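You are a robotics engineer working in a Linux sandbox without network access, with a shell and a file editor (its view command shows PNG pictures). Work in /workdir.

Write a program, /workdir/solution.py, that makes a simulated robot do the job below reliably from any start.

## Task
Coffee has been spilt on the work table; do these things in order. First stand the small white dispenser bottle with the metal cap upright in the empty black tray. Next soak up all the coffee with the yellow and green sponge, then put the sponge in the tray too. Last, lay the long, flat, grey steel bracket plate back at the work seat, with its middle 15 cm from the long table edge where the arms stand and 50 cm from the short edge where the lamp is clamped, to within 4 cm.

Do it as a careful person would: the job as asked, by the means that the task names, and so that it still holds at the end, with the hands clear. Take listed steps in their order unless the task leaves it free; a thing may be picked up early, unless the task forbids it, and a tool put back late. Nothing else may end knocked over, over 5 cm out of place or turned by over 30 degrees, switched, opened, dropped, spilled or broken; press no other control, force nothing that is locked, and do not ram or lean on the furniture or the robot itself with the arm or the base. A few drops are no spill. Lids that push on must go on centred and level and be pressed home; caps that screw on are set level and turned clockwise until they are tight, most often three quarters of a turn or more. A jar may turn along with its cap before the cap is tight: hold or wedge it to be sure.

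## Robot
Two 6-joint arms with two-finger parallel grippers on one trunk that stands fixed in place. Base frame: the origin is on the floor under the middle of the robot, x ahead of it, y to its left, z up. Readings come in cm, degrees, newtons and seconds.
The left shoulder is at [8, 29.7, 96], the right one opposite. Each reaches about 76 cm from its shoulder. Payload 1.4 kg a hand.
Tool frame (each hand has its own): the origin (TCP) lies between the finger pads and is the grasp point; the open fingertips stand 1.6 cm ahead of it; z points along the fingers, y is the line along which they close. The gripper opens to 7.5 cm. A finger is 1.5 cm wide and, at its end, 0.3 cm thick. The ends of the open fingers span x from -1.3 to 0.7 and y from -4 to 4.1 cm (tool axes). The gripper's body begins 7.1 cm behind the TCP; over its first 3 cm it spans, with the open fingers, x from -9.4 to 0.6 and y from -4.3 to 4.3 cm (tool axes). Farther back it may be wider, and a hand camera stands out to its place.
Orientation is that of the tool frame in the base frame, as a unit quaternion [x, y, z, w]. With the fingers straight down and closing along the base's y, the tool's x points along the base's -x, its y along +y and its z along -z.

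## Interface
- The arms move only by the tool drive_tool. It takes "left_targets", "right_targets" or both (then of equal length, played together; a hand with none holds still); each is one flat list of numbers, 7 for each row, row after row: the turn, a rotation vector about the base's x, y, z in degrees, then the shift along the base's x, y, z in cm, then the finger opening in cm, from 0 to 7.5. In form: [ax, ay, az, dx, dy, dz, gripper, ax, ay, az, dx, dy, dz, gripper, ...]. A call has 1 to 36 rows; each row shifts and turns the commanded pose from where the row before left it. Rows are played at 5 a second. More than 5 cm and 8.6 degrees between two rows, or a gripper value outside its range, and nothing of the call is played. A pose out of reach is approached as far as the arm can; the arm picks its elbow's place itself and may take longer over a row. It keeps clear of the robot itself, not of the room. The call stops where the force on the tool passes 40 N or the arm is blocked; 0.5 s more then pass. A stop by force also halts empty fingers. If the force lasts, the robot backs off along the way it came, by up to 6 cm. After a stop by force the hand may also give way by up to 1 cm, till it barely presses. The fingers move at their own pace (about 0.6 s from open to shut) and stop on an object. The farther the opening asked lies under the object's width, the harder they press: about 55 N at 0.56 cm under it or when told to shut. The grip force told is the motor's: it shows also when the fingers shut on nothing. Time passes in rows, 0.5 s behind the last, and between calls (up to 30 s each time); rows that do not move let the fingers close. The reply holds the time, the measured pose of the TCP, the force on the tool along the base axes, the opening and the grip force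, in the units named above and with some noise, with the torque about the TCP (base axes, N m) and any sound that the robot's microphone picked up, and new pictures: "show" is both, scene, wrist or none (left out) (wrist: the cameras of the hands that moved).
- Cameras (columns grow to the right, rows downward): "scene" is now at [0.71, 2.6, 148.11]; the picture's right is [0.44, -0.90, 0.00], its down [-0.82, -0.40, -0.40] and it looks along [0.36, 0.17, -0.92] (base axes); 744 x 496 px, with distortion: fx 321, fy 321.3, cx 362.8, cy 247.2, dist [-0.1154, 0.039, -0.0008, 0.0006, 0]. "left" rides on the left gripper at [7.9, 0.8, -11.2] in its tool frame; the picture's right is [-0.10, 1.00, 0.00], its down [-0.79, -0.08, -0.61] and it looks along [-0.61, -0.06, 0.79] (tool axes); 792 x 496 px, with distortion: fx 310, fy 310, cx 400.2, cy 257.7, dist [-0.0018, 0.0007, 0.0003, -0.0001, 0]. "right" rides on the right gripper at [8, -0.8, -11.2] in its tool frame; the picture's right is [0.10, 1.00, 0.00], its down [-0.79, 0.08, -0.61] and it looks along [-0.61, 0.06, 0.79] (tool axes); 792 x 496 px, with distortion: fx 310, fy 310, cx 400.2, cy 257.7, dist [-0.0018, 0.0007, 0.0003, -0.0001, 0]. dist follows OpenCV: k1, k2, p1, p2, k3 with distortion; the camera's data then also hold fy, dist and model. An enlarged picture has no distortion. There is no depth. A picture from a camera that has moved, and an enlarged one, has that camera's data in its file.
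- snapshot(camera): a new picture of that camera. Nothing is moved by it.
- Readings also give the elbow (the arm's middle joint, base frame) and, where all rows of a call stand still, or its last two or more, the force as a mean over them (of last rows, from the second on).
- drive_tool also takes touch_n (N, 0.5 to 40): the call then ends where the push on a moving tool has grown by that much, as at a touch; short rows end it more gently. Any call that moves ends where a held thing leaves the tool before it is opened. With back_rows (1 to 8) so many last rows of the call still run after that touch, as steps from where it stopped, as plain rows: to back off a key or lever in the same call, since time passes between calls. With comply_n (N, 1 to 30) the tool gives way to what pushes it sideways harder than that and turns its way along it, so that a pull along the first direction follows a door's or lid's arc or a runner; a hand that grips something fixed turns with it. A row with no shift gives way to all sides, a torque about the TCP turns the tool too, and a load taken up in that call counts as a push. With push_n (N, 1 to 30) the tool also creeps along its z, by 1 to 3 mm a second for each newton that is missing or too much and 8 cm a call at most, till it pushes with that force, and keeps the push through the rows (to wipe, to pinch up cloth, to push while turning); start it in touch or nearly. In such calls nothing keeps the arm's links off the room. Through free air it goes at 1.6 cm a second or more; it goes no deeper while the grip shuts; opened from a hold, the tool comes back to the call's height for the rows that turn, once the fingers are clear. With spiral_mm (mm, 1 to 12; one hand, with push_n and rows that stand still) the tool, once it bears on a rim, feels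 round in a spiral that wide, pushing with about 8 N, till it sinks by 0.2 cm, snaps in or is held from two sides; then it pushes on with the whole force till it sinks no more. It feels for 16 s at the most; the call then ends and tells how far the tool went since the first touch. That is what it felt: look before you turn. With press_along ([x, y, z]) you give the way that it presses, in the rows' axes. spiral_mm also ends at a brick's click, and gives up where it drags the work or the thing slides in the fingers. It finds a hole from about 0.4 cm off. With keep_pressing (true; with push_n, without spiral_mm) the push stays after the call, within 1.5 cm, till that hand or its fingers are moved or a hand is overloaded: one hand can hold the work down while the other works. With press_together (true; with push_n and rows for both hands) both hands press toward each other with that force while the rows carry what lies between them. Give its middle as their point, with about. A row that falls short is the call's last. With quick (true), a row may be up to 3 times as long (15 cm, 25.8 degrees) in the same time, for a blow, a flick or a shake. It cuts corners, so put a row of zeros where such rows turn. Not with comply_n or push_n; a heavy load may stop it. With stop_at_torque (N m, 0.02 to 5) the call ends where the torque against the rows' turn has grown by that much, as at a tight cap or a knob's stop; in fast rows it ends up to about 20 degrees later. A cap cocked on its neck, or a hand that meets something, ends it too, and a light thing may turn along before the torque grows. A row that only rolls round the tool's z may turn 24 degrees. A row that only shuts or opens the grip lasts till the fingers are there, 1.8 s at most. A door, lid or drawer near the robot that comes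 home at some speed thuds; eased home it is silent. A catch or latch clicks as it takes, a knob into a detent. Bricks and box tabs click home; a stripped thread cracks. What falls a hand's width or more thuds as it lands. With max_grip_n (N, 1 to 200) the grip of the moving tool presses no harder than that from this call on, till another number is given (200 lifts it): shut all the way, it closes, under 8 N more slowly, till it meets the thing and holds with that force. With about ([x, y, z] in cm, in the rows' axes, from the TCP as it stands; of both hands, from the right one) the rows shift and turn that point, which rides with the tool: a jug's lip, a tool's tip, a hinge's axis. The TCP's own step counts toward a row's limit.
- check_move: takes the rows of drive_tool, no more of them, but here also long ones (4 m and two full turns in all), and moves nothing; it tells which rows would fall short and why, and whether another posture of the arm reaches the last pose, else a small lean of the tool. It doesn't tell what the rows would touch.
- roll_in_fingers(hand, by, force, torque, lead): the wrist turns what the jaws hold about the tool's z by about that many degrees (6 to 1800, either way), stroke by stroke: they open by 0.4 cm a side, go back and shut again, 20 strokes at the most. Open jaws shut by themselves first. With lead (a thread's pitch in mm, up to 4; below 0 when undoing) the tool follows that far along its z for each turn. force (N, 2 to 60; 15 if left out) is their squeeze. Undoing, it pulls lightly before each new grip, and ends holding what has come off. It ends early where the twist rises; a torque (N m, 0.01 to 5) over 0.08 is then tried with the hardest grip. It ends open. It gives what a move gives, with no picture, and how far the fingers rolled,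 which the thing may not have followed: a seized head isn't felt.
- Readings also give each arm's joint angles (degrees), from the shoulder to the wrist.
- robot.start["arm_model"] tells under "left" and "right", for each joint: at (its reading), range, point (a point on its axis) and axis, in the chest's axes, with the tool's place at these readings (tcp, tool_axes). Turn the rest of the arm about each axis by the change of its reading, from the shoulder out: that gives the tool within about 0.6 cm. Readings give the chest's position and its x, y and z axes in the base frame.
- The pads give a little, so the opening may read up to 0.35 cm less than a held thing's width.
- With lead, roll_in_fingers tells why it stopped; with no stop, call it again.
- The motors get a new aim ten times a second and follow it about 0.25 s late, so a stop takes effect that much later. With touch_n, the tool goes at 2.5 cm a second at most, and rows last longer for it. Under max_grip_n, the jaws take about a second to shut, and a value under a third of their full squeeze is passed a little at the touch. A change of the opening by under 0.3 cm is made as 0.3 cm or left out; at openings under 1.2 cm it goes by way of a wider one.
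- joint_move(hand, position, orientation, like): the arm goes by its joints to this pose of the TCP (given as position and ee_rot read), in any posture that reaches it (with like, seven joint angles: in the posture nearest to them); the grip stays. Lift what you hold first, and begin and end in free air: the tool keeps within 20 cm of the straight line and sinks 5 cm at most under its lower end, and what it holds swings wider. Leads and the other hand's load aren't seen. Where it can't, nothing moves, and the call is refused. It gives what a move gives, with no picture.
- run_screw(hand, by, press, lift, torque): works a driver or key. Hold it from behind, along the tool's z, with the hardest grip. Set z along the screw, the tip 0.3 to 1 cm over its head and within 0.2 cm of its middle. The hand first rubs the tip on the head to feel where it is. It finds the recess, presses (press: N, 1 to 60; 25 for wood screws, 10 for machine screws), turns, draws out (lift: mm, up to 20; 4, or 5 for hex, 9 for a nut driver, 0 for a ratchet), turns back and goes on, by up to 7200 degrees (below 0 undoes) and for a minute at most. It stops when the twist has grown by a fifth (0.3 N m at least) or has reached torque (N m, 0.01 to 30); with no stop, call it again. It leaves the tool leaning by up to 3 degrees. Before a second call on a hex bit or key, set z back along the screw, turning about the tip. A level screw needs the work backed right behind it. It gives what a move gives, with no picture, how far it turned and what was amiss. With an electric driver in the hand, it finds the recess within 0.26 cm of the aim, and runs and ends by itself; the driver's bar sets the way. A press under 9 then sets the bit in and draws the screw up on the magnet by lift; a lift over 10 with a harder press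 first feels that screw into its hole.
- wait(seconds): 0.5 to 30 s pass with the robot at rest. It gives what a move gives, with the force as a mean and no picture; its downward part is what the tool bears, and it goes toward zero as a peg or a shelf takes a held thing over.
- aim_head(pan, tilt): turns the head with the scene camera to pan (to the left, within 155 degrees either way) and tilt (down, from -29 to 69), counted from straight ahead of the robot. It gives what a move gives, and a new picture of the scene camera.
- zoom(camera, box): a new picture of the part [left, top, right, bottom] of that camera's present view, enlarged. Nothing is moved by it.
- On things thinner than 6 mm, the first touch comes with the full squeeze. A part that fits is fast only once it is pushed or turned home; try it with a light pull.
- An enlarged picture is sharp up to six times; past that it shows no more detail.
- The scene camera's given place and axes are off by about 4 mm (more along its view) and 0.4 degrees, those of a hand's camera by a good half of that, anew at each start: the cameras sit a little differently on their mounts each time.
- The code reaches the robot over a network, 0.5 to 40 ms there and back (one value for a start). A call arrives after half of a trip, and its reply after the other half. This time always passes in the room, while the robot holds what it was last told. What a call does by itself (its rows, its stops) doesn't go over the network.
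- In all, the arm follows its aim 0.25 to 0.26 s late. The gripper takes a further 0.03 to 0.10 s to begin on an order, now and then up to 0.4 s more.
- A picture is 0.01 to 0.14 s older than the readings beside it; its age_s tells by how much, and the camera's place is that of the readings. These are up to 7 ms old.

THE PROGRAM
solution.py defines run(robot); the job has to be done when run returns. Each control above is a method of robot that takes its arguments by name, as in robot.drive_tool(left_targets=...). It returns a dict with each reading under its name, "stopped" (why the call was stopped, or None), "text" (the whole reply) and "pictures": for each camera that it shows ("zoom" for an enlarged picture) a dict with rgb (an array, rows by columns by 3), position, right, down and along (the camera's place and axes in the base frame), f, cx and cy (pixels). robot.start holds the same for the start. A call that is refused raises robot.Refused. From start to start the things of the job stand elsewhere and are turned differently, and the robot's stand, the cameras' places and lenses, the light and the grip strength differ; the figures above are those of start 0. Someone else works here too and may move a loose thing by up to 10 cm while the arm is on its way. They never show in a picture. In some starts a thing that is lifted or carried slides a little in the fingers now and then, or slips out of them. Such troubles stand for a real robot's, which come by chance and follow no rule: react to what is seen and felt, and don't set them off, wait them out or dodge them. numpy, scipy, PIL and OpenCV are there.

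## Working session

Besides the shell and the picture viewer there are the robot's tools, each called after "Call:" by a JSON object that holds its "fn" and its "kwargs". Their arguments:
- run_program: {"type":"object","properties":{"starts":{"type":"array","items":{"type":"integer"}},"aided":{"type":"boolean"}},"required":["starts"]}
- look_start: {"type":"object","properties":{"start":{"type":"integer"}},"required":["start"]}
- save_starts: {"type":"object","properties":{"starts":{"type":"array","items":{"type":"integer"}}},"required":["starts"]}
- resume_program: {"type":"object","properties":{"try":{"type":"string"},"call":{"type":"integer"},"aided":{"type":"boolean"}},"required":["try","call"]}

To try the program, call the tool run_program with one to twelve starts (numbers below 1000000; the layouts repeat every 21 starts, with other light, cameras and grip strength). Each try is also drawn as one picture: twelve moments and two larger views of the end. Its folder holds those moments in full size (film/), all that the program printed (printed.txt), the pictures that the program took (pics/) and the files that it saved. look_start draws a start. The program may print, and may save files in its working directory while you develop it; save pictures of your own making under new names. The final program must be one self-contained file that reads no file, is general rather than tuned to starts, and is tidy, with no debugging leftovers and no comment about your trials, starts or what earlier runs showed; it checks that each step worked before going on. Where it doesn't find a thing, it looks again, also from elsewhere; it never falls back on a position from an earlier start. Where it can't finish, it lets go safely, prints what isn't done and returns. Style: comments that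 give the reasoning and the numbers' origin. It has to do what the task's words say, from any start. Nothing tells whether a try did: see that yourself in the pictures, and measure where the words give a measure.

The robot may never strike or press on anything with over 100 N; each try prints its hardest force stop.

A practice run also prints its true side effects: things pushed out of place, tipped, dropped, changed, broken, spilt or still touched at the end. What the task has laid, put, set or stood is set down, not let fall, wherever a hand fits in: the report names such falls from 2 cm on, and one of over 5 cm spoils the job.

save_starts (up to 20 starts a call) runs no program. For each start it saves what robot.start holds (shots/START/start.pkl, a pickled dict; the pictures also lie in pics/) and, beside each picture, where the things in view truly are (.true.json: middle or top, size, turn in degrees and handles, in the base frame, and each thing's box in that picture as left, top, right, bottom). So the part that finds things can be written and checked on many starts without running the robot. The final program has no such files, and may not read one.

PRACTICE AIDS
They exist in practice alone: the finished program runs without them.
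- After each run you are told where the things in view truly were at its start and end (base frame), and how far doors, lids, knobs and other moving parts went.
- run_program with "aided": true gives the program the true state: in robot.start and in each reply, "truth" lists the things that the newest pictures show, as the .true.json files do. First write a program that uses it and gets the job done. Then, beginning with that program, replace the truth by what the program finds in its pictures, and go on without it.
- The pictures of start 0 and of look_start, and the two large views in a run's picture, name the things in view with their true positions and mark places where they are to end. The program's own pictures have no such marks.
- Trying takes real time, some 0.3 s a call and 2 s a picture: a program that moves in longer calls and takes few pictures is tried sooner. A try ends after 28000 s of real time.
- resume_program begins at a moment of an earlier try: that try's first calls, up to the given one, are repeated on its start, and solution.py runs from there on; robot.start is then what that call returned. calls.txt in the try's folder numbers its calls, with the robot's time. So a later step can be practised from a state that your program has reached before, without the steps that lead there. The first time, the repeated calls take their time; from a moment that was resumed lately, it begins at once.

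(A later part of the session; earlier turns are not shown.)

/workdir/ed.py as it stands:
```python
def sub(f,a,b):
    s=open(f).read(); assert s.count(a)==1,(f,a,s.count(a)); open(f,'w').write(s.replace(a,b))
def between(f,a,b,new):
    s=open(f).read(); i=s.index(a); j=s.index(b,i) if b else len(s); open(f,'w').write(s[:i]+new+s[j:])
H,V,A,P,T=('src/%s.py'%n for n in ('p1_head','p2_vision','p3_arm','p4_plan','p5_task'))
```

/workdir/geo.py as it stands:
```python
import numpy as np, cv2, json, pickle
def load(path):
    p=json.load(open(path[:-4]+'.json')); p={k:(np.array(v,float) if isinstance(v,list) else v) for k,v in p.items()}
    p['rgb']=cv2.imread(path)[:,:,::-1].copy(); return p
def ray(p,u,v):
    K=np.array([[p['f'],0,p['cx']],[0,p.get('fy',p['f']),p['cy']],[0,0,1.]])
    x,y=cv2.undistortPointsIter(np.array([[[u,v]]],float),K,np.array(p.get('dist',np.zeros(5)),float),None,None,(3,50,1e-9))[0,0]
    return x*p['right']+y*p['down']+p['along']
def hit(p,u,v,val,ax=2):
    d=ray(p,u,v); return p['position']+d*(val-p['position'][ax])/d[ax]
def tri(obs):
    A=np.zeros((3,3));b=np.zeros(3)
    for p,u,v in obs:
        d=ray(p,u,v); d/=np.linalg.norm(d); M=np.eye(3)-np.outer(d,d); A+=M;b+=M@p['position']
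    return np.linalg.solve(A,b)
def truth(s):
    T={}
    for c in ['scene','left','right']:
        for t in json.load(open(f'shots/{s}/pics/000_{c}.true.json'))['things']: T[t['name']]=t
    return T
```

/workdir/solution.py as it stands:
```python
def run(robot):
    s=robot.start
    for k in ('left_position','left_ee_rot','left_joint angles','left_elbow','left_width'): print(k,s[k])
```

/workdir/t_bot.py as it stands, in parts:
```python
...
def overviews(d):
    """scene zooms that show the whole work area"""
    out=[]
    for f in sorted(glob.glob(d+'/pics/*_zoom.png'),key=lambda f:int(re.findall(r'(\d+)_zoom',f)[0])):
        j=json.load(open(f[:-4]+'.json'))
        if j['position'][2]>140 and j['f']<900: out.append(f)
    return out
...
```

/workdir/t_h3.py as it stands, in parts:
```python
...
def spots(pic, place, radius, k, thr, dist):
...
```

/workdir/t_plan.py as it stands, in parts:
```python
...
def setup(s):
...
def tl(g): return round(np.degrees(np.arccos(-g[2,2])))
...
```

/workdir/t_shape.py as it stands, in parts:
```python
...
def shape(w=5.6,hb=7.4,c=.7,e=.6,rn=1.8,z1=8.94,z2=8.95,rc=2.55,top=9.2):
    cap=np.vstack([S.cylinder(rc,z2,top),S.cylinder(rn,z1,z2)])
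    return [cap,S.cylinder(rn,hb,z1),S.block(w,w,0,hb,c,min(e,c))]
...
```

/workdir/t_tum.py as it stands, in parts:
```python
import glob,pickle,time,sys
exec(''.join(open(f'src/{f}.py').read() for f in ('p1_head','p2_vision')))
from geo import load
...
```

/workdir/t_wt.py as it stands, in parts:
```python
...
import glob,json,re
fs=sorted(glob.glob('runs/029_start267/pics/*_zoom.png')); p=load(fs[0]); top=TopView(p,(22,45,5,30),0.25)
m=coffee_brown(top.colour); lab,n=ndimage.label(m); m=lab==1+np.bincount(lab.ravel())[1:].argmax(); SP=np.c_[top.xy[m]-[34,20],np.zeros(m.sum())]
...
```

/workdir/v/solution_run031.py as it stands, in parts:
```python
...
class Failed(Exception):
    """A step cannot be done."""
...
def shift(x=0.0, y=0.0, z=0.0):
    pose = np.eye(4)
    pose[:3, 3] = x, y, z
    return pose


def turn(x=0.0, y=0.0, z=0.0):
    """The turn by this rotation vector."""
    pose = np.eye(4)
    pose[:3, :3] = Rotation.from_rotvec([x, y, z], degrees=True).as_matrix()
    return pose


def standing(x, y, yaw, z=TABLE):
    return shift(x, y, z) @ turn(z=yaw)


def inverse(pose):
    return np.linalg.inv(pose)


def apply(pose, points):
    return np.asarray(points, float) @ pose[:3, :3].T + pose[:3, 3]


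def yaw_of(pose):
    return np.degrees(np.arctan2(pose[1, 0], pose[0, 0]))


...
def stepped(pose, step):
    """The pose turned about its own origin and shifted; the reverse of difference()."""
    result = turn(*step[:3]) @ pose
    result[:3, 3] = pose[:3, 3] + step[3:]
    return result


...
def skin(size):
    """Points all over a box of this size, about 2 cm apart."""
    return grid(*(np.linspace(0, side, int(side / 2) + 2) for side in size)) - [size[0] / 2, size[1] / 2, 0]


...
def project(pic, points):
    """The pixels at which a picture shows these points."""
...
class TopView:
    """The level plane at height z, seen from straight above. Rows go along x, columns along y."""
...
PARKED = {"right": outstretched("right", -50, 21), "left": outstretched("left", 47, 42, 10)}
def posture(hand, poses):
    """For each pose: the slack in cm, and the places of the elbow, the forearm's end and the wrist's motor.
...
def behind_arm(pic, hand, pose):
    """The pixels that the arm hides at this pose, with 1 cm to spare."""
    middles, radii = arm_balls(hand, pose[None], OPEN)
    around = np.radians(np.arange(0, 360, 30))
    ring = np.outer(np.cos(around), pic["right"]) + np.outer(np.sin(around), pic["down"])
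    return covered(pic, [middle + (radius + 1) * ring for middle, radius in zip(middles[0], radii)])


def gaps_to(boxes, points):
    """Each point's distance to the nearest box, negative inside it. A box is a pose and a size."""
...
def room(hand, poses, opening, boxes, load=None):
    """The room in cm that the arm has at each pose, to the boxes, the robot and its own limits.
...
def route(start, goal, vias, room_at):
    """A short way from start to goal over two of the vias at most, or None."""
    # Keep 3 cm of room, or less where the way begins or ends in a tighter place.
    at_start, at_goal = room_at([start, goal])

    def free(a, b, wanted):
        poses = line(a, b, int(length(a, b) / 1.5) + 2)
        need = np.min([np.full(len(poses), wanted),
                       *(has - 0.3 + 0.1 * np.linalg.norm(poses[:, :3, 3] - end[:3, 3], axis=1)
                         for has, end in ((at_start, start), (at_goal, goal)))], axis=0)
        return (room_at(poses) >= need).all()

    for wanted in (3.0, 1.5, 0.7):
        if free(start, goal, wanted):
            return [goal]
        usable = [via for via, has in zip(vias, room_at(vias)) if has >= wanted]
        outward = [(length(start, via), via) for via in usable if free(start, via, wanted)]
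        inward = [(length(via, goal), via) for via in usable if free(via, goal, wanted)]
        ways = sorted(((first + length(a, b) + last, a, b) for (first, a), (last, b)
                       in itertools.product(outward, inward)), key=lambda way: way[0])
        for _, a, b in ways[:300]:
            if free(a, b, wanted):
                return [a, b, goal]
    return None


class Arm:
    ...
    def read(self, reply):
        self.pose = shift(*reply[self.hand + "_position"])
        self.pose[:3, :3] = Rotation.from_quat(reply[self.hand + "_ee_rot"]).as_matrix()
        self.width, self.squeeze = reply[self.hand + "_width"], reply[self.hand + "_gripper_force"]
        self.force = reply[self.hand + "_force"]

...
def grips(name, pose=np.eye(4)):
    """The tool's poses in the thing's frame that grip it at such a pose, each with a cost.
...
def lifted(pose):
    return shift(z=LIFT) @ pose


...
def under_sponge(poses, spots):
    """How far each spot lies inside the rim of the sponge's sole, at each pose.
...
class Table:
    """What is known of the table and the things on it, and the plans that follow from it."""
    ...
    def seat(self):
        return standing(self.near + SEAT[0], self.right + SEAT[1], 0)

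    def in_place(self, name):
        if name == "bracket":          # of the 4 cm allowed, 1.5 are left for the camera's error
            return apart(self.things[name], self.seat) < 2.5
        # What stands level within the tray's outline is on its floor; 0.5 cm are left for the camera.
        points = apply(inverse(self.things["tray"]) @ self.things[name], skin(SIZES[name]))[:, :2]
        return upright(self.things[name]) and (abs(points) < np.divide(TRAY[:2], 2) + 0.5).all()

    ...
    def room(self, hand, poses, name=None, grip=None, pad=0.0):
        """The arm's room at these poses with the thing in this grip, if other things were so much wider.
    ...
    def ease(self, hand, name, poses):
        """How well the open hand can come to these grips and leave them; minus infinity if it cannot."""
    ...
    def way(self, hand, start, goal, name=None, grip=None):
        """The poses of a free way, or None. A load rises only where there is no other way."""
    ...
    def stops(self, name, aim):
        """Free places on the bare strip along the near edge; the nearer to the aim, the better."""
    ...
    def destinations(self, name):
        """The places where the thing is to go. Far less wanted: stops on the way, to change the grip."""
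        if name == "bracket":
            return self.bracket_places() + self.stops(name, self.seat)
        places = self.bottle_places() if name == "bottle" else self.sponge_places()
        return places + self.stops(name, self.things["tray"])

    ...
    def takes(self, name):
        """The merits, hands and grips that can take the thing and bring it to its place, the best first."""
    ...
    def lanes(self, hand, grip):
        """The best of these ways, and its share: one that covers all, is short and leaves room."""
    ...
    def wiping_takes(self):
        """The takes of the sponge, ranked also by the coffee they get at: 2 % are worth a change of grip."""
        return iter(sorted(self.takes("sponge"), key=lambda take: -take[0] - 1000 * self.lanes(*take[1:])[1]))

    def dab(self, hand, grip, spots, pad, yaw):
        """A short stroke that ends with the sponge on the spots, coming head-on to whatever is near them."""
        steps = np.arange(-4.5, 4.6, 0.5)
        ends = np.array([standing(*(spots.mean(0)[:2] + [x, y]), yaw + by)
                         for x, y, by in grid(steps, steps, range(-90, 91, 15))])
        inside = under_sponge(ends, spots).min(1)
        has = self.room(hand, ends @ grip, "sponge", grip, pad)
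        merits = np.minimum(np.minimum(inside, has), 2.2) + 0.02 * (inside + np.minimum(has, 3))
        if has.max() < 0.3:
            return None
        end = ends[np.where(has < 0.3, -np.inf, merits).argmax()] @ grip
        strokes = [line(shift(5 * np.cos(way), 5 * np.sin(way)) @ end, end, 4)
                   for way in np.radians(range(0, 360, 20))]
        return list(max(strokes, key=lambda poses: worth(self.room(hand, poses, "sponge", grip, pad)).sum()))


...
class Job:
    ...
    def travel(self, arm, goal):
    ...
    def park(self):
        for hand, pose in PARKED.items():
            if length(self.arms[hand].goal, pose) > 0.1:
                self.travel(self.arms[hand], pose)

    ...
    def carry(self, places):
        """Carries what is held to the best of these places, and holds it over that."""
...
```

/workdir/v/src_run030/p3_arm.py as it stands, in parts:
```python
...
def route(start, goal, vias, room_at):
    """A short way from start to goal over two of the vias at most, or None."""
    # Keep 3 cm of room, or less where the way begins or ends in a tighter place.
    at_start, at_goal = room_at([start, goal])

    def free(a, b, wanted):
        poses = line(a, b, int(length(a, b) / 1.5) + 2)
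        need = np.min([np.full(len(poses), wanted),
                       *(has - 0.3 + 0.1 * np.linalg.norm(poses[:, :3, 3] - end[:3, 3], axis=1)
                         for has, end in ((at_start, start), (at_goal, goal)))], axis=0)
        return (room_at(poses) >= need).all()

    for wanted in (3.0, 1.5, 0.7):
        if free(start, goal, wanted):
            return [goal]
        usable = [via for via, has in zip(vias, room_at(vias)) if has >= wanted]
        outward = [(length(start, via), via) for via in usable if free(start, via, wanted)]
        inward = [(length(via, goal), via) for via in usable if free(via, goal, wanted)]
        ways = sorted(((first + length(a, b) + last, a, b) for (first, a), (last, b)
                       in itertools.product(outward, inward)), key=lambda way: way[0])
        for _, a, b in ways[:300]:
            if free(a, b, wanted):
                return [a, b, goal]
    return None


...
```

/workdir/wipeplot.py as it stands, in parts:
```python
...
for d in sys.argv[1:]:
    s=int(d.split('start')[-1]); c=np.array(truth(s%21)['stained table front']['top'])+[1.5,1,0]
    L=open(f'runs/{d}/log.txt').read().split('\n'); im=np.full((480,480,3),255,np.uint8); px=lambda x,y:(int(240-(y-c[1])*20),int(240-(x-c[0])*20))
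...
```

```bash
cd /workdir; cp v/solution_run031.py solution.py; cat > t_stuck.py <<'E'
from t_plan import *
J=setup(5); B=J.table
B.things['bottle']=standing(49.2,-2.3,-70); B.things['sponge']=standing(39.2,-4.3,111)
p=shift(38.93,-4.23,85.46); p[:3,:3]=Rotation.from_quat([0.981,0.188,-0.039,-0.031]).as_matrix()
np.set_printoptions(suppress=True,precision=2,linewidth=200)
print(p); print(B.room('left',[p]), posture('left',p[None])[0])
for d in ([0,0,3],[0,0,7],[-3,0,0],[0,3,0],[0,7,0],[-7,0,0],[-7,7,0],[-3,3,3]):
    q=shift(*d)@p; print(d,B.room('left',[q]), posture('left',q[None])[0])
t=time.time(); print(B.way('left',p,PARKED['left']),time.time()-t)
E
python3 t_stuck.py; python3 - <<'E'
import pickle
s=pickle.load(open('/workdir/shots/5/start.pkl','rb'))
for j in s['arm_model']['left']['joints'] if 'joints' in s['arm_model']['left'] else [s['arm_model']['left']]: print(j)
E
```

```text
[[ 0.93  0.37 -0.09 38.93]
 [ 0.37 -0.93  0.05 -4.23]
 [-0.06 -0.08 -1.   85.46]
 [ 0.    0.    0.    1.  ]]
[3.33] [3.33]
[0, 0, 3] [1.64] [1.64]
[0, 0, 7] [-2.05] [-2.05]
[-3, 0, 0] [4.29] [4.29]
[0, 3, 0] [2.52] [2.52]
[0, 7, 0] [1.32] [1.32]
[-7, 0, 0] [5.6] [5.7]
[-7, 7, 0] [3.8] [3.8]
[-3, 3, 3] [3.5] [3.5]
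None 2.4769632816314697
{'at': [19.88, 19.02, 0.0, 91.52, 69.19, 90.41, 19.8], 'range': [[-148.0, 173.0], [-88.0, 118.0], [0.0, 0.0], [2.0, 175.0], [-88.0, 88.0], [2.0, 178.0], [-118.0, 118.0]], 'point': [[6.0, 30.0, -4.09], [7.88, 29.32, 0.0], [7.88, 29.32, 0.0], [15.97, 26.39, 24.96], [39.52, 17.88, 21.98], [43.27, 16.52, 14.6], [39.58, 17.88, 11.05]], 'axis': [[0.0, 0.0, -1.0], [0.34, 0.9404, 0.0], [0.0, 0.0, 0.0], [0.34, 0.9404, 0.0], [0.34, 0.9404, 0.0], [0.9404, -0.34, 0.0047], [-0.0069, -0.0052, 1.0]], 'slides': [False, False, False, False, False, False, False], 'tcp': [35.27, 17.96, -2.08], 'tool_axes': [[-1.0, 0.0014, -0.0069], [0.0013, 1.0, 0.0052], [0.0069, 0.0052, -1.0]]}
```

```bash
cd /workdir; nproc; cat > t_exit.py <<'E'
"""how often is there no way from a pose in which a hand may be left, back to its parking place"""
import os; os.environ['OMP_NUM_THREADS']=os.environ['OPENBLAS_NUM_THREADS']='1'
from t_plan import *
import multiprocessing as mp
def cases(s):
    rng=np.random.default_rng(s); J=setup(s); B=J.table; out=[]
    for name in ('bottle','sponge','bracket'):
        places=B.destinations(name); G=[g for g,c in grips(name)]; n=0
        good=[p for p,m in places if m>-15] or [p for p,m in places]
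        for _ in range(3000):
            src=rng.random()<0.25
            p=B.things[name] if src else good[rng.integers(len(good))]; g=G[rng.integers(len(G))]; hand=('left','right')[rng.integers(2)]
            if B.ease(hand,name,(p@g)[None])[0]==-np.inf: continue
            C=copy.copy(B); C.things={**B.things,name:p}
            q=stepped(p@g@shift(z=-HOVER),np.r_[rng.normal(0,2,3),rng.normal(0,.4,3)])
            out.append((s,name,hand,C,q)); n+=1
            if n==14: break
        B.things[name]=max(places,key=lambda e:e[1])[0]
    return out
def test(c):
    s,name,hand,C,q=c; t=time.time(); w=C.way(hand,q,PARKED[hand]); t=time.time()-t
    return w is not None,t,(0 if w is None else len(w))
if __name__=='__main__':
    with mp.Pool() as P:
        if not os.path.exists('v/exit.pkl'):
            cs=sum(P.map(cases,range(21)),[]); pickle.dump([(s,n,h,C.__dict__,q) for s,n,h,C,q in cs],open('v/exit.pkl','wb'))
        cs=[]
        for s,n,h,d,q in pickle.load(open('v/exit.pkl','rb')):
            C=Table(); C.__dict__.update(d); cs.append((s,n,h,C,q))
        r=P.map(test,cs,1)
    r=np.array(r); print(len(r),'failed',(r[:,0]==0).sum(),'time mean/max',r[:,1].mean(),r[:,1].max(),np.bincount(r[:,2].astype(int)))
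    for k,(c,x) in enumerate(zip(cs,r)):
        if not x[0]: print(k,c[:3],c[4][:3,3].round(1),round(yaw_of(c[4])),tl(c[4]),c[3].room(c[2],[c[4]]).round(1),posture(c[2],c[4][None])[0].round(1))
E
time python3 t_exit.py
```

```text
2
882 failed 4 time mean/max 0.10260511661062435 2.6357390880584717 [  4 561   0 317]
163 (3, 'bracket', 'right') [29.9 -6.7 85.8] -26 4 [5.4] [5.4]
202 (4, 'bracket', 'left') [38.7 15.2 85.7] 43 10 [2.4] [2.4]
230 (5, 'sponge', 'left') [40.3 -2.5 86.4] 38 3 [5.1] [5.7]
629 (14, 'bracket', 'left') [32.5 14.5 85.8] 43 2 [6.1] [6.2]
real	1m6.300s
user	2m4.685s
sys	0m1.480s
```

```bash
cd /workdir; cp src/p3_arm.py /tmp/p3.bak; sed -i 's/ways\[:300\]/ways/' src/p3_arm.py; python3 t_stuck.py | tail -20; time python3 t_exit.py; cp /tmp/p3.bak src/p3_arm.py
```

```text
 [ 0.    0.    0.    1.  ]]
[3.33] [3.33]
[0, 0, 3] [1.64] [1.64]
[0, 0, 7] [-2.05] [-2.05]
[-3, 0, 0] [4.29] [4.29]
[0, 3, 0] [2.52] [2.52]
[0, 7, 0] [1.32] [1.32]
[-7, 0, 0] [5.6] [5.7]
[-7, 7, 0] [3.8] [3.8]
[-3, 3, 3] [3.5] [3.5]
[array([[ 0.93,  0.37, -0.09, 38.93],
       [ 0.37, -0.93,  0.05, -4.23],
       [-0.06, -0.08, -1.  , 85.46],
       [ 0.  ,  0.  ,  0.  ,  1.  ]]), array([[-0.87,  0.5 ,  0.  , 24.19],
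       [ 0.5 ,  0.87, -0.  , 19.5 ],
       [-0.  ,  0.  , -1.  , 95.  ],
       [ 0.  ,  0.  ,  0.  ,  1.  ]]), array([[-0.67, -0.73,  0.12, 34.64],
       [-0.72,  0.68,  0.13, 60.72],
       [-0.17,  0.  , -0.98, 95.  ],
       [ 0.  ,  0.  ,  0.  ,  1.  ]])] 3.139955997467041
882 failed 0 time mean/max 0.10527338516685157 3.0030221939086914 [  0 561   0 321]
real	0m47.506s
user	1m32.047s
sys	0m0.245s
```

```bash
cd /workdir; python3 - <<'E'
from ed import *
sub(A,"""        for _, a, b in ways[:300]:
""","""        for _, a, b in ways:          # the short ones may all turn the wrist against its stop
""")
E
cat > t_mc.py <<'E'
"""whole plans on disturbed layouts, with disturbed grips"""
import os; os.environ['OMP_NUM_THREADS']=os.environ['OPENBLAS_NUM_THREADS']='1'
from t_plan import *
import multiprocessing as mp
def disturb(B,name,rng):
    for _ in range(200):
        a=rng.uniform(0,2*np.pi); d=rng.uniform(4,10); p=shift(d*np.cos(a),d*np.sin(a))@B.things[name]@turn(z=rng.uniform(-25,25))
        pts=apply(p,skin(SIZES[name])); obs=[(q,SIZES[n]) for n,q in B.things.items() if n!=name]
        if gaps_to([STAND,*obs],pts).min()>1.5 and pts[:,0].min()>B.near+1 and pts[:,1].min()>B.right+1 and spatial.KDTree(B.spill[:,:2]).query(pts[:,:2])[0].min()>1.5 and pts[:,0].max()<B.near+50 and pts[:,1].max()<B.right+72:
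            B.things[name]=p; return
def jit(rng,k=1): return np.r_[rng.normal(0,1.5*k,3),rng.normal(0,.35*k,3)]
def sim2(J,name,rng):
    out=''; B=J.table
    for hop in range(5):
        t0=time.time(); tk=B.wiping_takes() if name=='sponge' and hop==0 else B.takes(name)
        _,hand,g=next(tk,(None,None,None))
        if hand is None: raise Failed(out+'no take')
        arm=J.arms[hand]; arm.opening=HOLD[name][0]; J.travel(arm,B.things[name]@g@shift(z=-HOVER))
        g=stepped(g,jit(rng)*[1,1,1,1,1,.3]); arm.goal=arm.pose=lifted(B.things[name]@g); J.arm,J.held,J.grip=arm,name,g
        if name=='sponge' and hop==0:
            w,sh=B.lanes(hand,g)
            if w is None: raise Failed('no lanes')
            J.travel(arm,lifted(w[0])); out+=f'W{sh:.3f} '; arm.goal=arm.pose=lifted(w[0])
            pic=dict(J.robot.start['pictures']['scene']); cols,rows=np.int32(project(pic,B.spill)).T
            J.carry([(pose,m) for pose,m in B.stops('sponge',B.seat) if not behind_arm(pic,hand,lifted(pose@g))[rows,cols].any() and np.linalg.norm(B.spill-pose[:3,3],axis=1).min()>8])
        try: p=J.carry(B.destinations(name))
        except Upset: out+='NOWAY '; p=J.carry(B.stops(name,arm.pose))
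        B.things[name]=stepped(p,jit(rng)*[0,0,1,1,1,0]); J.arm=J.held=None; arm.goal=stepped(p@g@shift(z=-HOVER),jit(rng)); J.park()
        out+=f'{name[:3]} {hand[0]}{tl(g)} {time.time()-t0:.0f}s|'
        if B.in_place(name): return out
    raise Failed(out+'hops')
def one(seed):
    rng=np.random.default_rng(seed); J=setup(seed%21); B=J.table; o=''
    for n in B.things: B.things[n]=stepped(B.things[n],jit(rng)*[0,0,1,1,1,0])
    moved=('bottle','bracket','sponge','tray','bottle','bracket')[rng.integers(6)]; disturb(B,moved,rng); o=f'{seed} L{seed%21} {moved} {B.things[moved][:2,3].round(0)} '
    for n in ('bottle','sponge','bracket'):
        try: o+=sim2(J,n,rng)
        except (Upset,Failed) as e: o+=f'{n} FAIL {e!r} | '; break
    return o
if __name__=='__main__':
    with mp.Pool() as P:
        for o in P.imap_unordered(one,eval(sys.argv[1])): print(o,flush=True)
E
timeout 560 python3 t_mc.py "range(63)" > v/mc1.txt; cat v/mc1.txt
```

```text
1 L1 bracket [ 34. -13.] bot l47 6s|W1.000 spo l29 15s|bra l20 0s|
0 L0 bracket [35. -7.] bot l50 6s|W1.000 spo l19 16s|bra l19 3s|
3 L3 tray [52. 10.] bot l59 6s|W1.000 spo l1 15s|bra l9 0s|
2 L2 bracket [ 40. -22.] bot r45 4s|W0.998 spo l28 20s|bra r35 2s|
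4 L4 bottle [ 49. -22.] bot r33 5s|W1.000 spo l21 16s|bra l20 0s|
5 L5 bottle [ 57. -19.] bot r28 6s|W1.000 spo l3 24s|bra r2 1s|
6 L6 sponge [56. 25.] bot r33 6s|W0.999 spo l40 12s|bra r2 1s|
7 L7 bracket [36. -2.] bot r26 4s|W0.928 spo r40 18s|bra l9 1s|
8 L8 bottle [57. -7.] bot r41 5s|W1.000 spo l2 15s|bra l29 0s|
9 L9 tray [57. 11.] bot l45 6s|W0.938 spo l20 21s|bra l3 0s|
10 L10 bracket [35. -6.] bot r60 5s|W0.999 spo l19 16s|bra l19 2s|
11 L11 bottle [ 61. -11.] bot r46 4s|W0.999 spo l44 8s|bra r29 2s|
12 L12 bracket [32. -6.] bot r55 5s|W1.000 spo l33 16s|bra l8 0s|
13 L13 tray [57. 10.] bot r43 4s|W1.000 spo l36 14s|bra l1 0s|
14 L14 bracket [ 35. -26.] bot r51 4s|W1.000 spo l34 13s|bra r28 1s|
15 L15 bottle [47. -8.] bot l47 5s|W0.982 spo l2 15s|bra l32 0s|
16 L16 tray [51. -0.] bot r29 5s|W1.000 spo l2 10s|bra r21 2s|
17 L17 bracket [27. -8.] bot r44 4s|W1.000 spo l2 15s|bra l31 0s|
18 L18 bottle [45. -6.] bot l40 7s|W0.950 spo l3 21s|bra l1 0s|
19 L19 bracket [ 34. -14.] bot r61 3s|W1.000 spo l35 12s|bra l32 0s|
21 L0 bottle [52. -8.] bot l45 5s|W1.000 spo l22 15s|bra l32 0s|
20 L20 bracket [ 33. -21.] bot r56 3s|W1.000 spo l33 20s|bra r33 1s|
22 L1 bracket [ 36. -17.] bot l47 5s|W1.000 spo l29 14s|bra r21 1s|
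23 L2 bracket [ 34. -24.] bot r46 3s|W1.000 spo l31 19s|bra r16 1s|
24 L3 tray [49. -3.] bot r29 4s|W0.998 spo l5 14s|bra l11 0s|
25 L4 bracket [ 32. -17.] bot r35 4s|W1.000 spo l19 16s|bra l29 0s|
27 L6 bracket [ 31. -10.] bot r38 6s|W0.999 spo l36 9s|spo r35 4s|bra r3 1s|
26 L5 bottle [ 58. -18.] bot r36 6s|W1.000 spo l0 23s|bra r1 2s|
28 L7 bracket [26. -7.] bot r25 4s|W0.939 spo l36 15s|bra r1 1s|
29 L8 bracket [ 25. -11.] bot r41 6s|W0.998 spo l1 15s|bra l36 0s|
31 L10 bracket [ 33. -21.] bot r36 5s|W1.000 spo l20 15s|bra l29 1s|
30 L9 bracket [32. -9.] bot l44 7s|W1.000 spo l30 21s|bra l20 1s|
32 L11 tray [53. 14.] bot r46 4s|W0.968 spo l39 6s|bra r33 2s|
33 L12 sponge [45. 28.] bot r53 5s|W1.000 spo l36 16s|bra l2 0s|
34 L13 bottle [42. -5.] bot l34 5s|W0.989 spo l31 13s|bra l3 0s|
35 L14 bottle [ 62. -28.] bot r53 3s|W1.000 spo l37 14s|bra r1 1s|
36 L15 bottle [ 52. -11.] bot r46 5s|W0.930 spo l11 17s|bra l29 0s|
37 L16 tray [53. 10.] bot r41 5s|W1.000 spo l3 12s|bra r19 2s|
38 L17 bottle [ 46. -11.] bot l47 5s|W1.000 spo l3 17s|bra l2 0s|
40 L19 bracket [ 29. -12.] bot r56 3s|W1.000 spo l34 9s|bra l20 0s|
39 L18 bracket [29. -5.] bot l37 8s|W0.928 spo l1 19s|bra l11 0s|
42 L0 bracket [33. -8.] bot l46 5s|W1.000 spo l20 15s|bra l20 0s|
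41 L20 tray [59. 19.] bot r53 3s|W1.000 spo l19 20s|bra r34 2s|
43 L1 bracket [37. -8.] bot l40 4s|W1.000 spo l29 13s|bra l19 1s|
44 L2 tray [51.  3.] bot r26 4s|W0.972 spo l20 16s|bra r19 1s|
45 L3 bracket [ 27. -15.] bot r28 6s|W1.000 spo l1 15s|bra r1 1s|bra l2 1s|
46 L4 bracket [ 33. -13.] bot r45 4s|W1.000 spo l23 16s|bra l30 0s|
47 L5 tray [42.  3.] bot r33 8s|W0.988 spo l1 11s|bra r2 2s|
48 L6 bottle [ 36. -26.] bot r32 5s|W1.000 spo l38 10s|bra r0 1s|
49 L7 tray [54. -9.] bot r26 3s|W0.981 spo l1 12s|spo r23 3s|bra r1 1s|
50 L8 bottle [ 61. -11.] bot r45 6s|W1.000 spo l2 15s|bra l30 0s|
52 L10 tray [46.  4.] bot r24 4s|W0.950 spo l2 16s|bra l30 1s|
```

```bash
cd /workdir; (timeout 3400 python3 - <<'E' > v/mc2.txt 2>&1 &
import sys; sys.argv=['x']
from t_mc import *
for s in range(53,200): print(one(s),flush=True)
E
) ; cat > t_film.py <<'E'
import glob,re,sys,numpy as np,cv2
from geo import *
exec(''.join(open(f'src/{f}.py').read() for f in ('p1_head','p2_vision')))
def last_look(d):
    s=int(d.split('start')[-1]); c=np.array(truth(s%21)['stained table front']['top'])+[1.5,1,0]
    fs=sorted(glob.glob(d+'/pics/*_zoom.png'),key=lambda f:int(re.findall(r'(\d+)_zoom',f)[0])); P=[]
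    for f in fs:
        j=json.load(open(f[:-4]+'.json'))
        if j['position'][2]>140: P.append((f,{k:(np.array(v,float) if isinstance(v,list) else v) for k,v in j.items()}))
    mid=[f for f,p in P if p['f']>1300 and np.hypot(*(hit(p,372,250,75)-c)[:2])<4.5]
    nums=[int(re.findall(r'(\d+)_zoom',f)[0]) for f in mid]; allz={int(re.findall(r'(\d+)_zoom',f)[0]) for f in fs}
    lone=[f for f,n in zip(mid,nums) if n-1 not in allz and n+1 not in allz and n>60]
    return s,c,P[0][0],(lone or mid)
if __name__=='__main__':
    cols=[]
    for d in sum([sorted(glob.glob(f'runs/{a}*')) for a in sys.argv[1:]],[]):
        s,c,f0,fs=last_look(d); area=(c[0]-9,c[0]+8,c[1]-10,c[1]+10)
        top=TopView(load(fs[-1]),area,DROP_CELL); red=top.colour[...,0].astype(np.float32)
        red=cv2.GaussianBlur(red,(0,0),1.0)
        bh=cv2.morphologyEx(red,cv2.MORPH_BLACKHAT,cv2.getStructuringElement(cv2.MORPH_ELLIPSE,(21,21)))
        im=np.uint8(np.clip(np.exp(top.colour)*200,0,255))[::-1,::-1,::-1]
        b=cv2.applyColorMap(np.uint8(np.clip(bh/0.25,0,1)*255),cv2.COLORMAP_INFERNO)[::-1,::-1]
        col=cv2.resize(np.vstack([im,b]),None,fx=1.5,fy=1.5); cv2.putText(col,str(s),(3,16),0,.6,(0,0,255),2); cols.append(col[:340,:200])
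    while len(cols)%8: cols.append(cols[0]*0)
    cv2.imwrite('v/a.png',np.vstack([np.hstack(cols[i:i+8]) for i in range(0,len(cols),8)]))
E
python3 t_film.py 031_start31 031_start320 031_start322 031_start324 027_start226 027_start218 027_start227 028_start247 029_start255 030_start277 030_start291 030_start281
```

```text
(no output)
```

View /workdir/v/a.png

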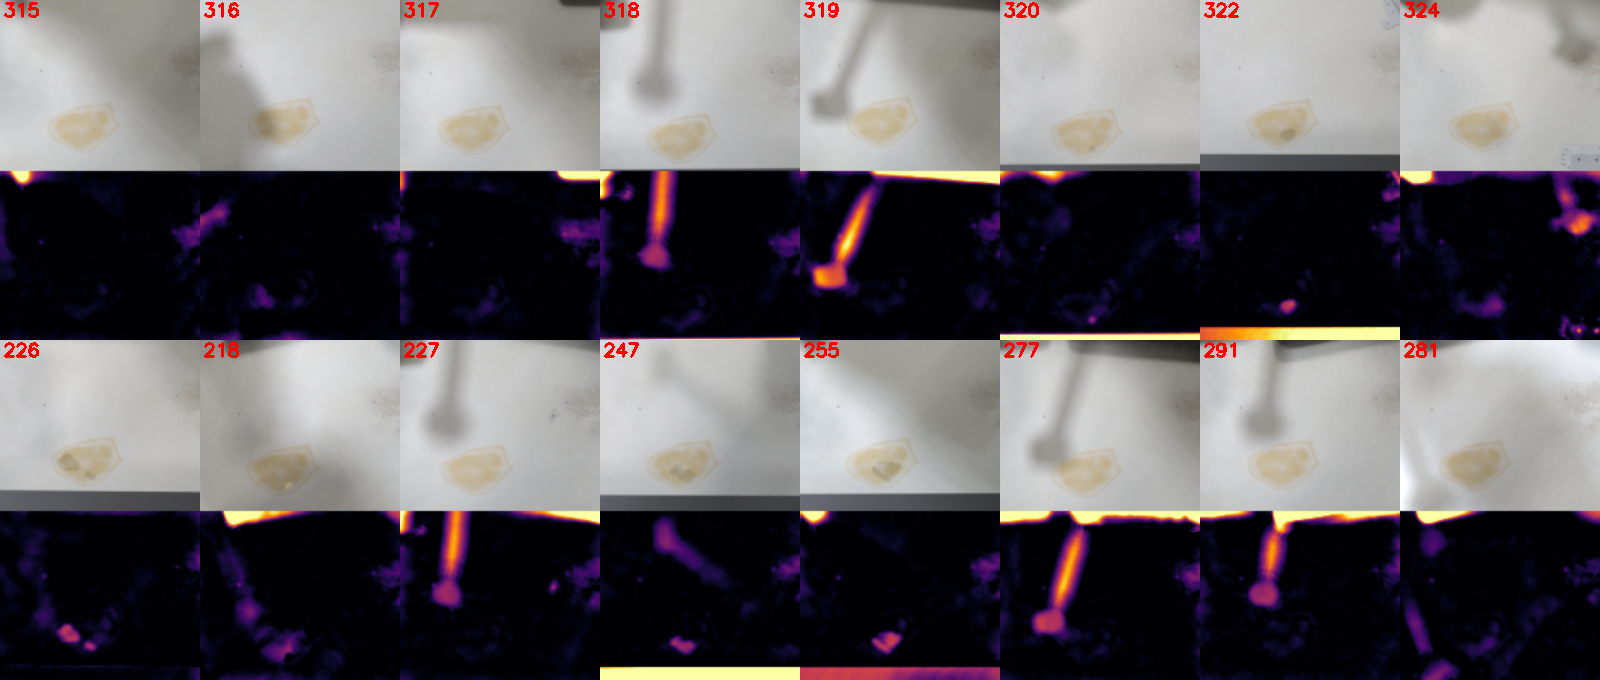

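```bash
cd /workdir; cat > t_film2.py <<'E'
from t_film import *
rows=[]
for a in sys.argv[1:]:
    d=glob.glob(f'runs/{a}*')[0]; s,c,f0,fs=last_look(d); area=(c[0]-9,c[0]+8,c[1]-10,c[1]+10); cols=[]
    for f in [f0]+fs:
        top=TopView(load(f),area,DROP_CELL); im=np.uint8(np.clip(np.exp(top.colour)*200,0,255))[::-1,::-1,::-1]
        col=cv2.resize(im,None,fx=1.5,fy=1.5)[:170,:200].copy(); cv2.putText(col,f'{s} {f[-12:-9]}',(3,16),0,.6,(0,0,255),2); cols.append(col)
    cols=(cols+[cols[0]*0]*8)[:8]; rows.append(np.hstack(cols))
cv2.imwrite('v/a.png',np.vstack(rows))
E
python3 t_film2.py 031_start322 031_start320 031_start318 028_start247 030_start276 030_start280 030_start278; grep -n zoom runs/031_start322/calls.txt | awk '{printf "%s %s; ", $1,$2}'
```

```text
8:8 13.5; 9:9 14.0; 10:10 14.0; 11:11 15.5; 12:12 16.1; 17:17 23.3; 22:22 26.8; 25:25 28.7; 28:28 31.9; 32:32 37.8; 44:44 50.9; 45:45 51.1; 70:70 74.2; 71:71 74.2; 72:72 74.7; 73:73 75.1; 74:74 76.7; 75:75 77.4; 76:76 77.5; 77:77 77.7; 78:78 79.0; 79:79 79.4; 80:80 79.8; 81:81 80.8; 87:87 105.5; 89:89 106.9; 93:93 109.7; 95:95 111.0; 97:97 112.5; 269:269 298.5; 311:311 345.0; 351:351 390.3; 388:388 432.1; 425:425 474.1; 456:456 503.8; 457:457 504.0; 458:458 504.9; 459:459 505.3; 460:460 505.7; 461:461 506.3; 467:467 525.8; 469:469 527.0; 475:475 531.2; 478:478 533.3; 480:480 534.9; 485:485 540.1; 525:525 584.6; 539:539 599.9; 562:562 622.3; 563:563 622.5; 564:564 623.4; 565:565 623.8; 566:566 624.2; 567:567 625.0; 568:568 625.0; 569:569 625.4; 570:570 626.4; 571:571 626.8; 572:572 627.2; 573:573 627.8; 579:579 635.6; 581:581 637.2; 584:584 639.4; 593:593 647.4; 599:599 653.3; 622:622 675.8; 623:623 676.2; 624:624 677.1; 625:625 677.5; 626:626 677.9; 627:627 678.5; 628:628 678.7; 629:629 679.5; 630:630 680.0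; 631:631 680.4; 632:632 681.0; 633:633 681.6; 
```

View /workdir/v/a.png

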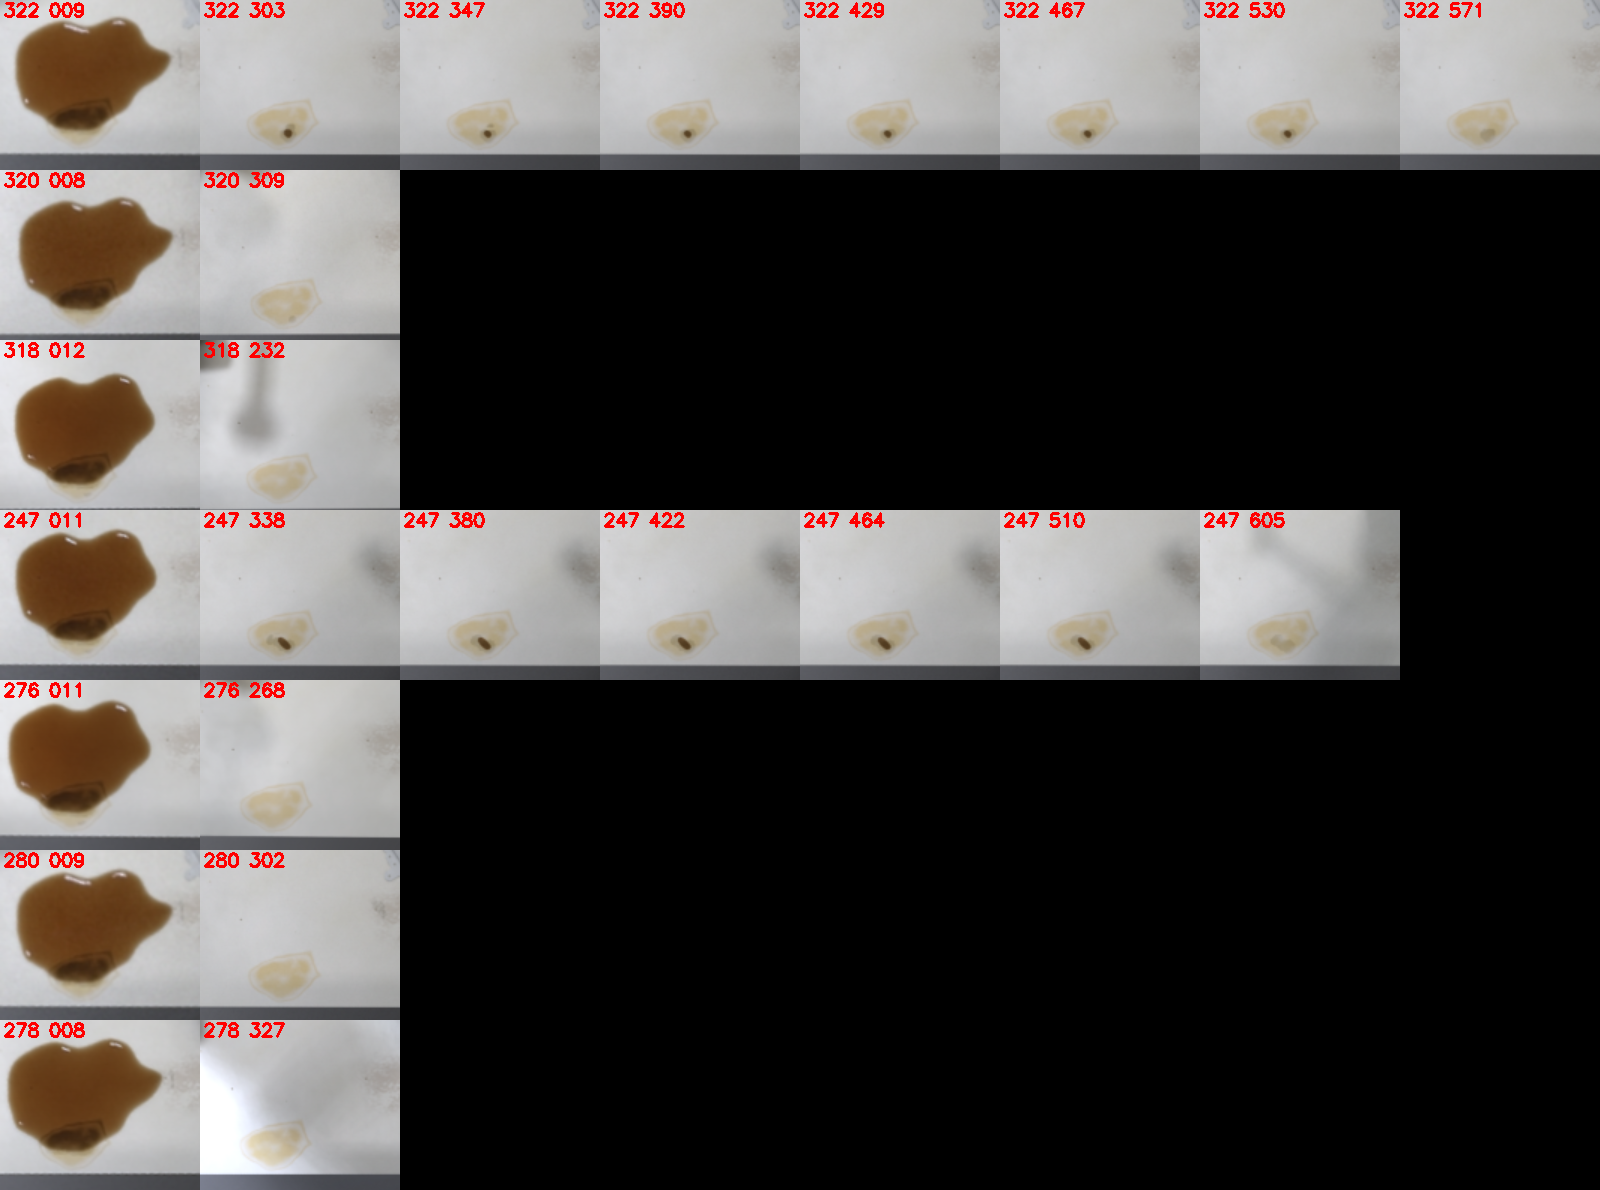

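```bash
cd /workdir; cat > t_dab.py <<'E'
from t_plan import *
np.set_printoptions(suppress=True,precision=2,linewidth=200)
for s,spot in ((7,[20.8,6.6]),(16,[20.5,11.0])):
    J=setup(s); B=J.table; B.things['bottle']=max(B.destinations('bottle'),key=lambda e:e[1])[0]
    print(s,B.seat[:2,3]); spots=np.array([[*spot,75.]]); spots[0,1]=B.seat[1,3]-3.4
    for hand in BASES:
      for g,c in list(grips('sponge'))[::2]:
        best=None
        for yaw in (0,180):
            w=B.dab(hand,g,spots,0.0,yaw)
            if w:
                e=w[-1]@inverse(g); r=(under_sponge(e[None],spots)[0,0],B.room(hand,[w[-1]],'sponge',g)[0],yaw_of(e),*e[:2,3])
                if best is None or min(r[:2])>min(best[:2]): best=r
        print(hand,tl(g),np.array(best))
E
python3 t_dab.py; cat v/mc2.txt | grep -c . ; grep "FAIL\|NOWAY" v/mc2.txt
```

```text
7 [29. 10.]
left 0 [ 1.75  1.6   0.   23.8   6.1 ]
left 10 [  0.67   0.9  -60.    24.3    4.1 ]
left 20 [   0.49    0.69 -150.     25.3     7.1 ]
left 30 [   1.22    1.5  -150.     24.3     7.6 ]
left 35 [   1.22    1.22 -150.     24.3     7.6 ]
left 40 [   1.44    1.14 -135.     23.8     8.1 ]
left 45 [   1.44    1.14 -135.     23.8     8.1 ]
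right 0 [ 1.75  1.6   0.   23.8   6.1 ]
right 10 [ 0.67  0.9  60.   24.3   9.1 ]
right 20 [  0.51   0.85 165.    25.3    7.1 ]
right 30 [  1.37   1.82 165.    24.3    6.6 ]
right 35 [  1.72   1.37 165.    23.8    6.6 ]
right 40 [  1.22   1.56 150.    24.3    5.6 ]
right 45 [  1.18   1.13 150.    24.3    6.1 ]
16 [29. 15.]
left 0 [ 1.75  1.44  0.   23.5  11.1 ]
left 10 [  0.67   0.66 -60.    24.     9.1 ]
left 20 [   0.49    0.44 -150.     25.     12.1 ]
left 30 [   1.09    1.07 -135.     24.     13.1 ]
left 35 [   1.09    1.34 -135.     24.     13.1 ]
left 40 [   1.09    1.34 -135.     24.     13.1 ]
left 45 [   1.08    1.31 -120.     23.5    14.1 ]
right 0 [ 1.75  1.44  0.   23.5  11.1 ]
right 10 [ 0.67  0.66 60.   24.   14.1 ]
right 20 [  0.75   0.55 180.    24.5   13.1 ]
right 30 [  1.37   1.56 165.    24.    11.6 ]
right 35 [  1.37   1.57 165.    24.    11.6 ]
right 40 [  1.37   1.57 165.    24.    11.6 ]
right 45 [  1.22   1.26 150.    24.    10.6 ]
4
53 L11 bracket [ 54. -12.] bot r47 4s|sponge FAIL Failed('no lanes') | 
```

```bash
cd /workdir; python3 - <<'E'
from ed import *
sub(P,"""        inside = under_sponge(ends, spots).min(1)
        has = self.room(hand, ends @ grip, "sponge", grip, pad)
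        merits = np.minimum(np.minimum(inside, has), 2.2) + 0.02 * (inside + np.minimum(has, 3))
        if has.max() < 0.3:
            return None
        end = ends[np.where(has < 0.3, -np.inf, merits).argmax()] @ grip
""","""        ends = ends[self.room(hand, ends @ grip, "sponge", grip, pad) > 0.3]
        if not len(ends):
            return None
        inside = under_sponge(ends, spots).min(1)
        # Cover is given up only for room to the things; the robot keeps clear of itself anyway.
        has = self.room(hand, ends @ grip, "sponge", grip, pad + 2) + 2
        merits = np.minimum(np.minimum(inside, has), 2.2) + 0.02 * (inside + np.minimum(has, 3))
        end = ends[merits.argmax()] @ grip
""")
E
python3 t_dab.py; cat v/mc2.txt | grep -c . ; grep "FAIL\|NOWAY" v/mc2.txt; grep -n "LOG" src/p5_task.py
```

```text
7 [29. 10.]
left 0 [ 2.5   1.05  0.   22.8   6.6 ]
left 10 [  1.08   0.51 -60.    23.8    4.1 ]
left 20 [  0.38   0.37 -75.    23.8    3.6 ]
left 30 [   2.08    0.56 -150.     23.3     7.6 ]
left 35 [   2.08    0.56 -150.     23.3     7.6 ]
left 40 [   1.79    0.64 -135.     23.3     8.1 ]
left 45 [   1.79    0.64 -135.     23.3     8.1 ]
right 0 [ 2.5   1.05  0.   22.8   6.6 ]
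right 10 [ 1.08  0.51 60.   23.8   9.1 ]
right 20 [  0.98   0.42 165.    24.8    7.1 ]
right 30 [  2.21   0.87 165.    23.3    6.1 ]
right 35 [  2.21   0.87 165.    23.3    6.1 ]
right 40 [  2.21   0.67 165.    23.3    6.1 ]
right 45 [  2.08   0.56 150.    23.3    5.6 ]
16 [29. 15.]
left 0 [ 2.5   0.75  0.   22.5  11.6 ]
left 10 [  1.08   0.33 -60.    23.5    9.1 ]
left 20 [   0.49    0.44 -150.     25.     12.1 ]
left 30 [   1.79    0.3  -135.     23.     13.1 ]
left 35 [   1.79    0.34 -135.     23.     13.1 ]
left 40 [   1.79    0.34 -135.     23.     13.1 ]
left 45 [   1.77    0.31 -120.     22.5    13.6 ]
right 0 [ 2.5   0.75  0.   22.5  11.6 ]
right 10 [ 1.08  0.33 60.   23.5  14.1 ]
right 20 [  0.75   0.55 180.    24.5   13.1 ]
right 30 [  2.21   0.57 165.    23.    11.1 ]
right 35 [  2.21   0.57 165.    23.    11.1 ]
right 40 [  2.21   0.57 165.    23.    11.1 ]
right 45 [  2.21   0.57 165.    23.    11.1 ]
9
53 L11 bracket [ 54. -12.] bot r47 4s|sponge FAIL Failed('no lanes') | 
70:        LOG("seat", self.table.seat[:2, 3].round(1))
96:                    LOG("found", name, found[:3, 3].round(1), round(yaw_of(found)))
114:        LOG("  sight", offset and round(offset, 2), pose is not None and difference(guess, pose).round(1))
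127:                LOG("  tray", difference(before, pose).round(1))
145:            LOG("  off", round(back, 1), apply(inverse(arm.pose), (pose @ grip)[:3, 3])[1].round(2))
174:        LOG("take", name, arm.hand, round(np.degrees(np.arccos(-grip[2, 2]))))
180:        LOG("  at", difference(arm.pose, pose @ grip).round(2))
188:        LOG("  bias", self.bias.round(1))
218:                LOG("carry", name, place[:3, 3].round(1), round(yaw_of(place)))
245:                LOG("  lowered", round(arm.pose[2, 3] - self.grip[2, 3], 2), round(pressed, 1), arm.force)
288:                LOG("  wipe", round(bend, 1), round(depth, 2), arm.force, difference(pose, arm.pose)[3:].round(1))
298:                LOG("dab", near.sum(), spots[near].mean(0)[:2].round(1), (way[-1] @ inverse(self.grip))[:2, 3].round(1), round(yaw_of(way[-1] @ inverse(self.grip))), under_sponge((way[-1] @ inverse(self.grip))[None], spots[near]).min().round(1))
312:        LOG("brown", len(spots), spots[::max(len(spots) // 3, 1), :2].round(1).tolist())
341:            LOG("lanes", len(way), round(_, 3), round(yaw_of(way[0] @ inverse(self.grip))))
382:                LOG("UPSET", reason)
```

```bash
cd /workdir; python3 - <<'E'
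import glob,re,json
for s in (315,318,323,324,325):
    d=f'runs/031_start{s}'; out=[]
    fs=sorted(glob.glob(d+'/pics/*_zoom.json'),key=lambda f:int(re.findall(r'(\d+)_zoom',f)[0])); last=None
    for f in fs:
        j=json.load(open(f)); n=int(re.findall(r'(\d+)_zoom',f)[0])
        k='S' if j['position'][2]>140 else 'h'
        if k=='h' or last!='S': out.append(f'{k}{n}' + (f"({j['position'][2]:.0f})" if k=='h' else ''))
        last=k
    print(s,' '.join(out))
E
```

```text
315 S11 h21(87) h25(85) h31(84) h34(81) h40(86) S53 h54(86) S87 h102(91) h105(89) h109(86) h112(86) h115(85) h119(83) S283 h332(90) h334(86) S336 h345(95) h347(91) h354(88) h367(91) h375(91) S397
318 S12 h23(94) h27(93) h30(91) h33(86) h38(90) S53 h54(90) S85 h97(98) h100(95) h103(92) h106(91) h110(89) S232 h279(97) h281(93) S283 h290(97) h292(92) h295(89) S307 h313(97) h315(93) h323(89) h336(93) h344(93) S364
323 S11 h23(91) h27(88) h30(88) h39(88) h43(84) S68 h82(90) h85(88) h90(87) h95(84) h100(88) S109 h110(88) S139 h155(98) h158(95) h163(92) h165(92) h169(92) h172(91) h174(89) S342 h391(90) h394(86) h400(84) h414(87) h424(87) S445
324 S11 h21(89) h30(86) h38(87) h40(87) h47(86) h50(83) h55(87) S68 h69(87) S111 h126(91) h129(88) h135(86) h139(84) h141(82) S310 h358(97) h361(91) h368(88) h378(92) S388 h395(97) h398(91) h400(88) h409(92) h412(92) S434
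325 S12 h23(92) h27(90) h29(89) h31(85) h36(89) S59 h60(89) S96 h114(94) h116(92) h125(88) h128(87) h136(85) S298 h354(90) h356(86) S358 h371(91) h374(86) h376(83) h383(87) h394(87) S417
```

```bash
cd /workdir; cat > /tmp/m.py <<'E'
import cv2,numpy as np
L=[(323,n) for n in (27,30,39,43)]+[(324,n) for n in (361,368,378,395)]+[(318,n) for n in (290,292,295,313)]
ims=[]
for s,n in L:
    im=cv2.imread(f'runs/031_start{s}/pics/{n:03d}_zoom.png'); h,w=im.shape[:2]; k=min(400/w,300/h); im=cv2.resize(im,None,fx=k,fy=k); c=np.zeros((300,400,3),np.uint8); c[:im.shape[0],:im.shape[1]]=im[:300,:400]; cv2.putText(c,f'{s} {n}',(3,18),0,.6,(0,0,255),2); ims.append(c)
cv2.imwrite('v/a.png',np.vstack([np.hstack(ims[i:i+4]) for i in (0,4,8)]))
E
python3 /tmp/m.py; sed -n 28,66p runs/031_start323/calls.txt | tr '\n' ';'
```

```text
28 32.0 s drive_tool;29 32.7 s drive_tool;30 33.4 s drive_tool;31 34.4 s drive_tool;32 35.1 s drive_tool;33 35.8 s drive_tool;34 36.5 s drive_tool;35 36.5 s zoom;36 38.6 s drive_tool;37 39.5 s drive_tool;38 39.5 s zoom;39 41.5 s drive_tool;40 43.5 s drive_tool;41 45.3 s drive_tool;42 46.4 s drive_tool;43 47.1 s drive_tool;44 47.9 s drive_tool;45 48.6 s drive_tool;46 49.3 s drive_tool;47 50.0 s drive_tool;48 50.8 s drive_tool;49 51.5 s drive_tool;50 52.2 s drive_tool;51 52.9 s drive_tool;52 53.6 s drive_tool;53 54.8 s drive_tool;54 56.1 s drive_tool;55 58.8 s drive_tool;56 60.5 s drive_tool;57 62.8 s drive_tool;58 64.1 s drive_tool;59 64.2 s zoom;60 64.2 s zoom;61 64.7 s zoom;62 65.2 s zoom;63 66.5 s zoom;64 67.2 s zoom;65 71.4 s drive_tool;66 72.1 s drive_tool;
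```

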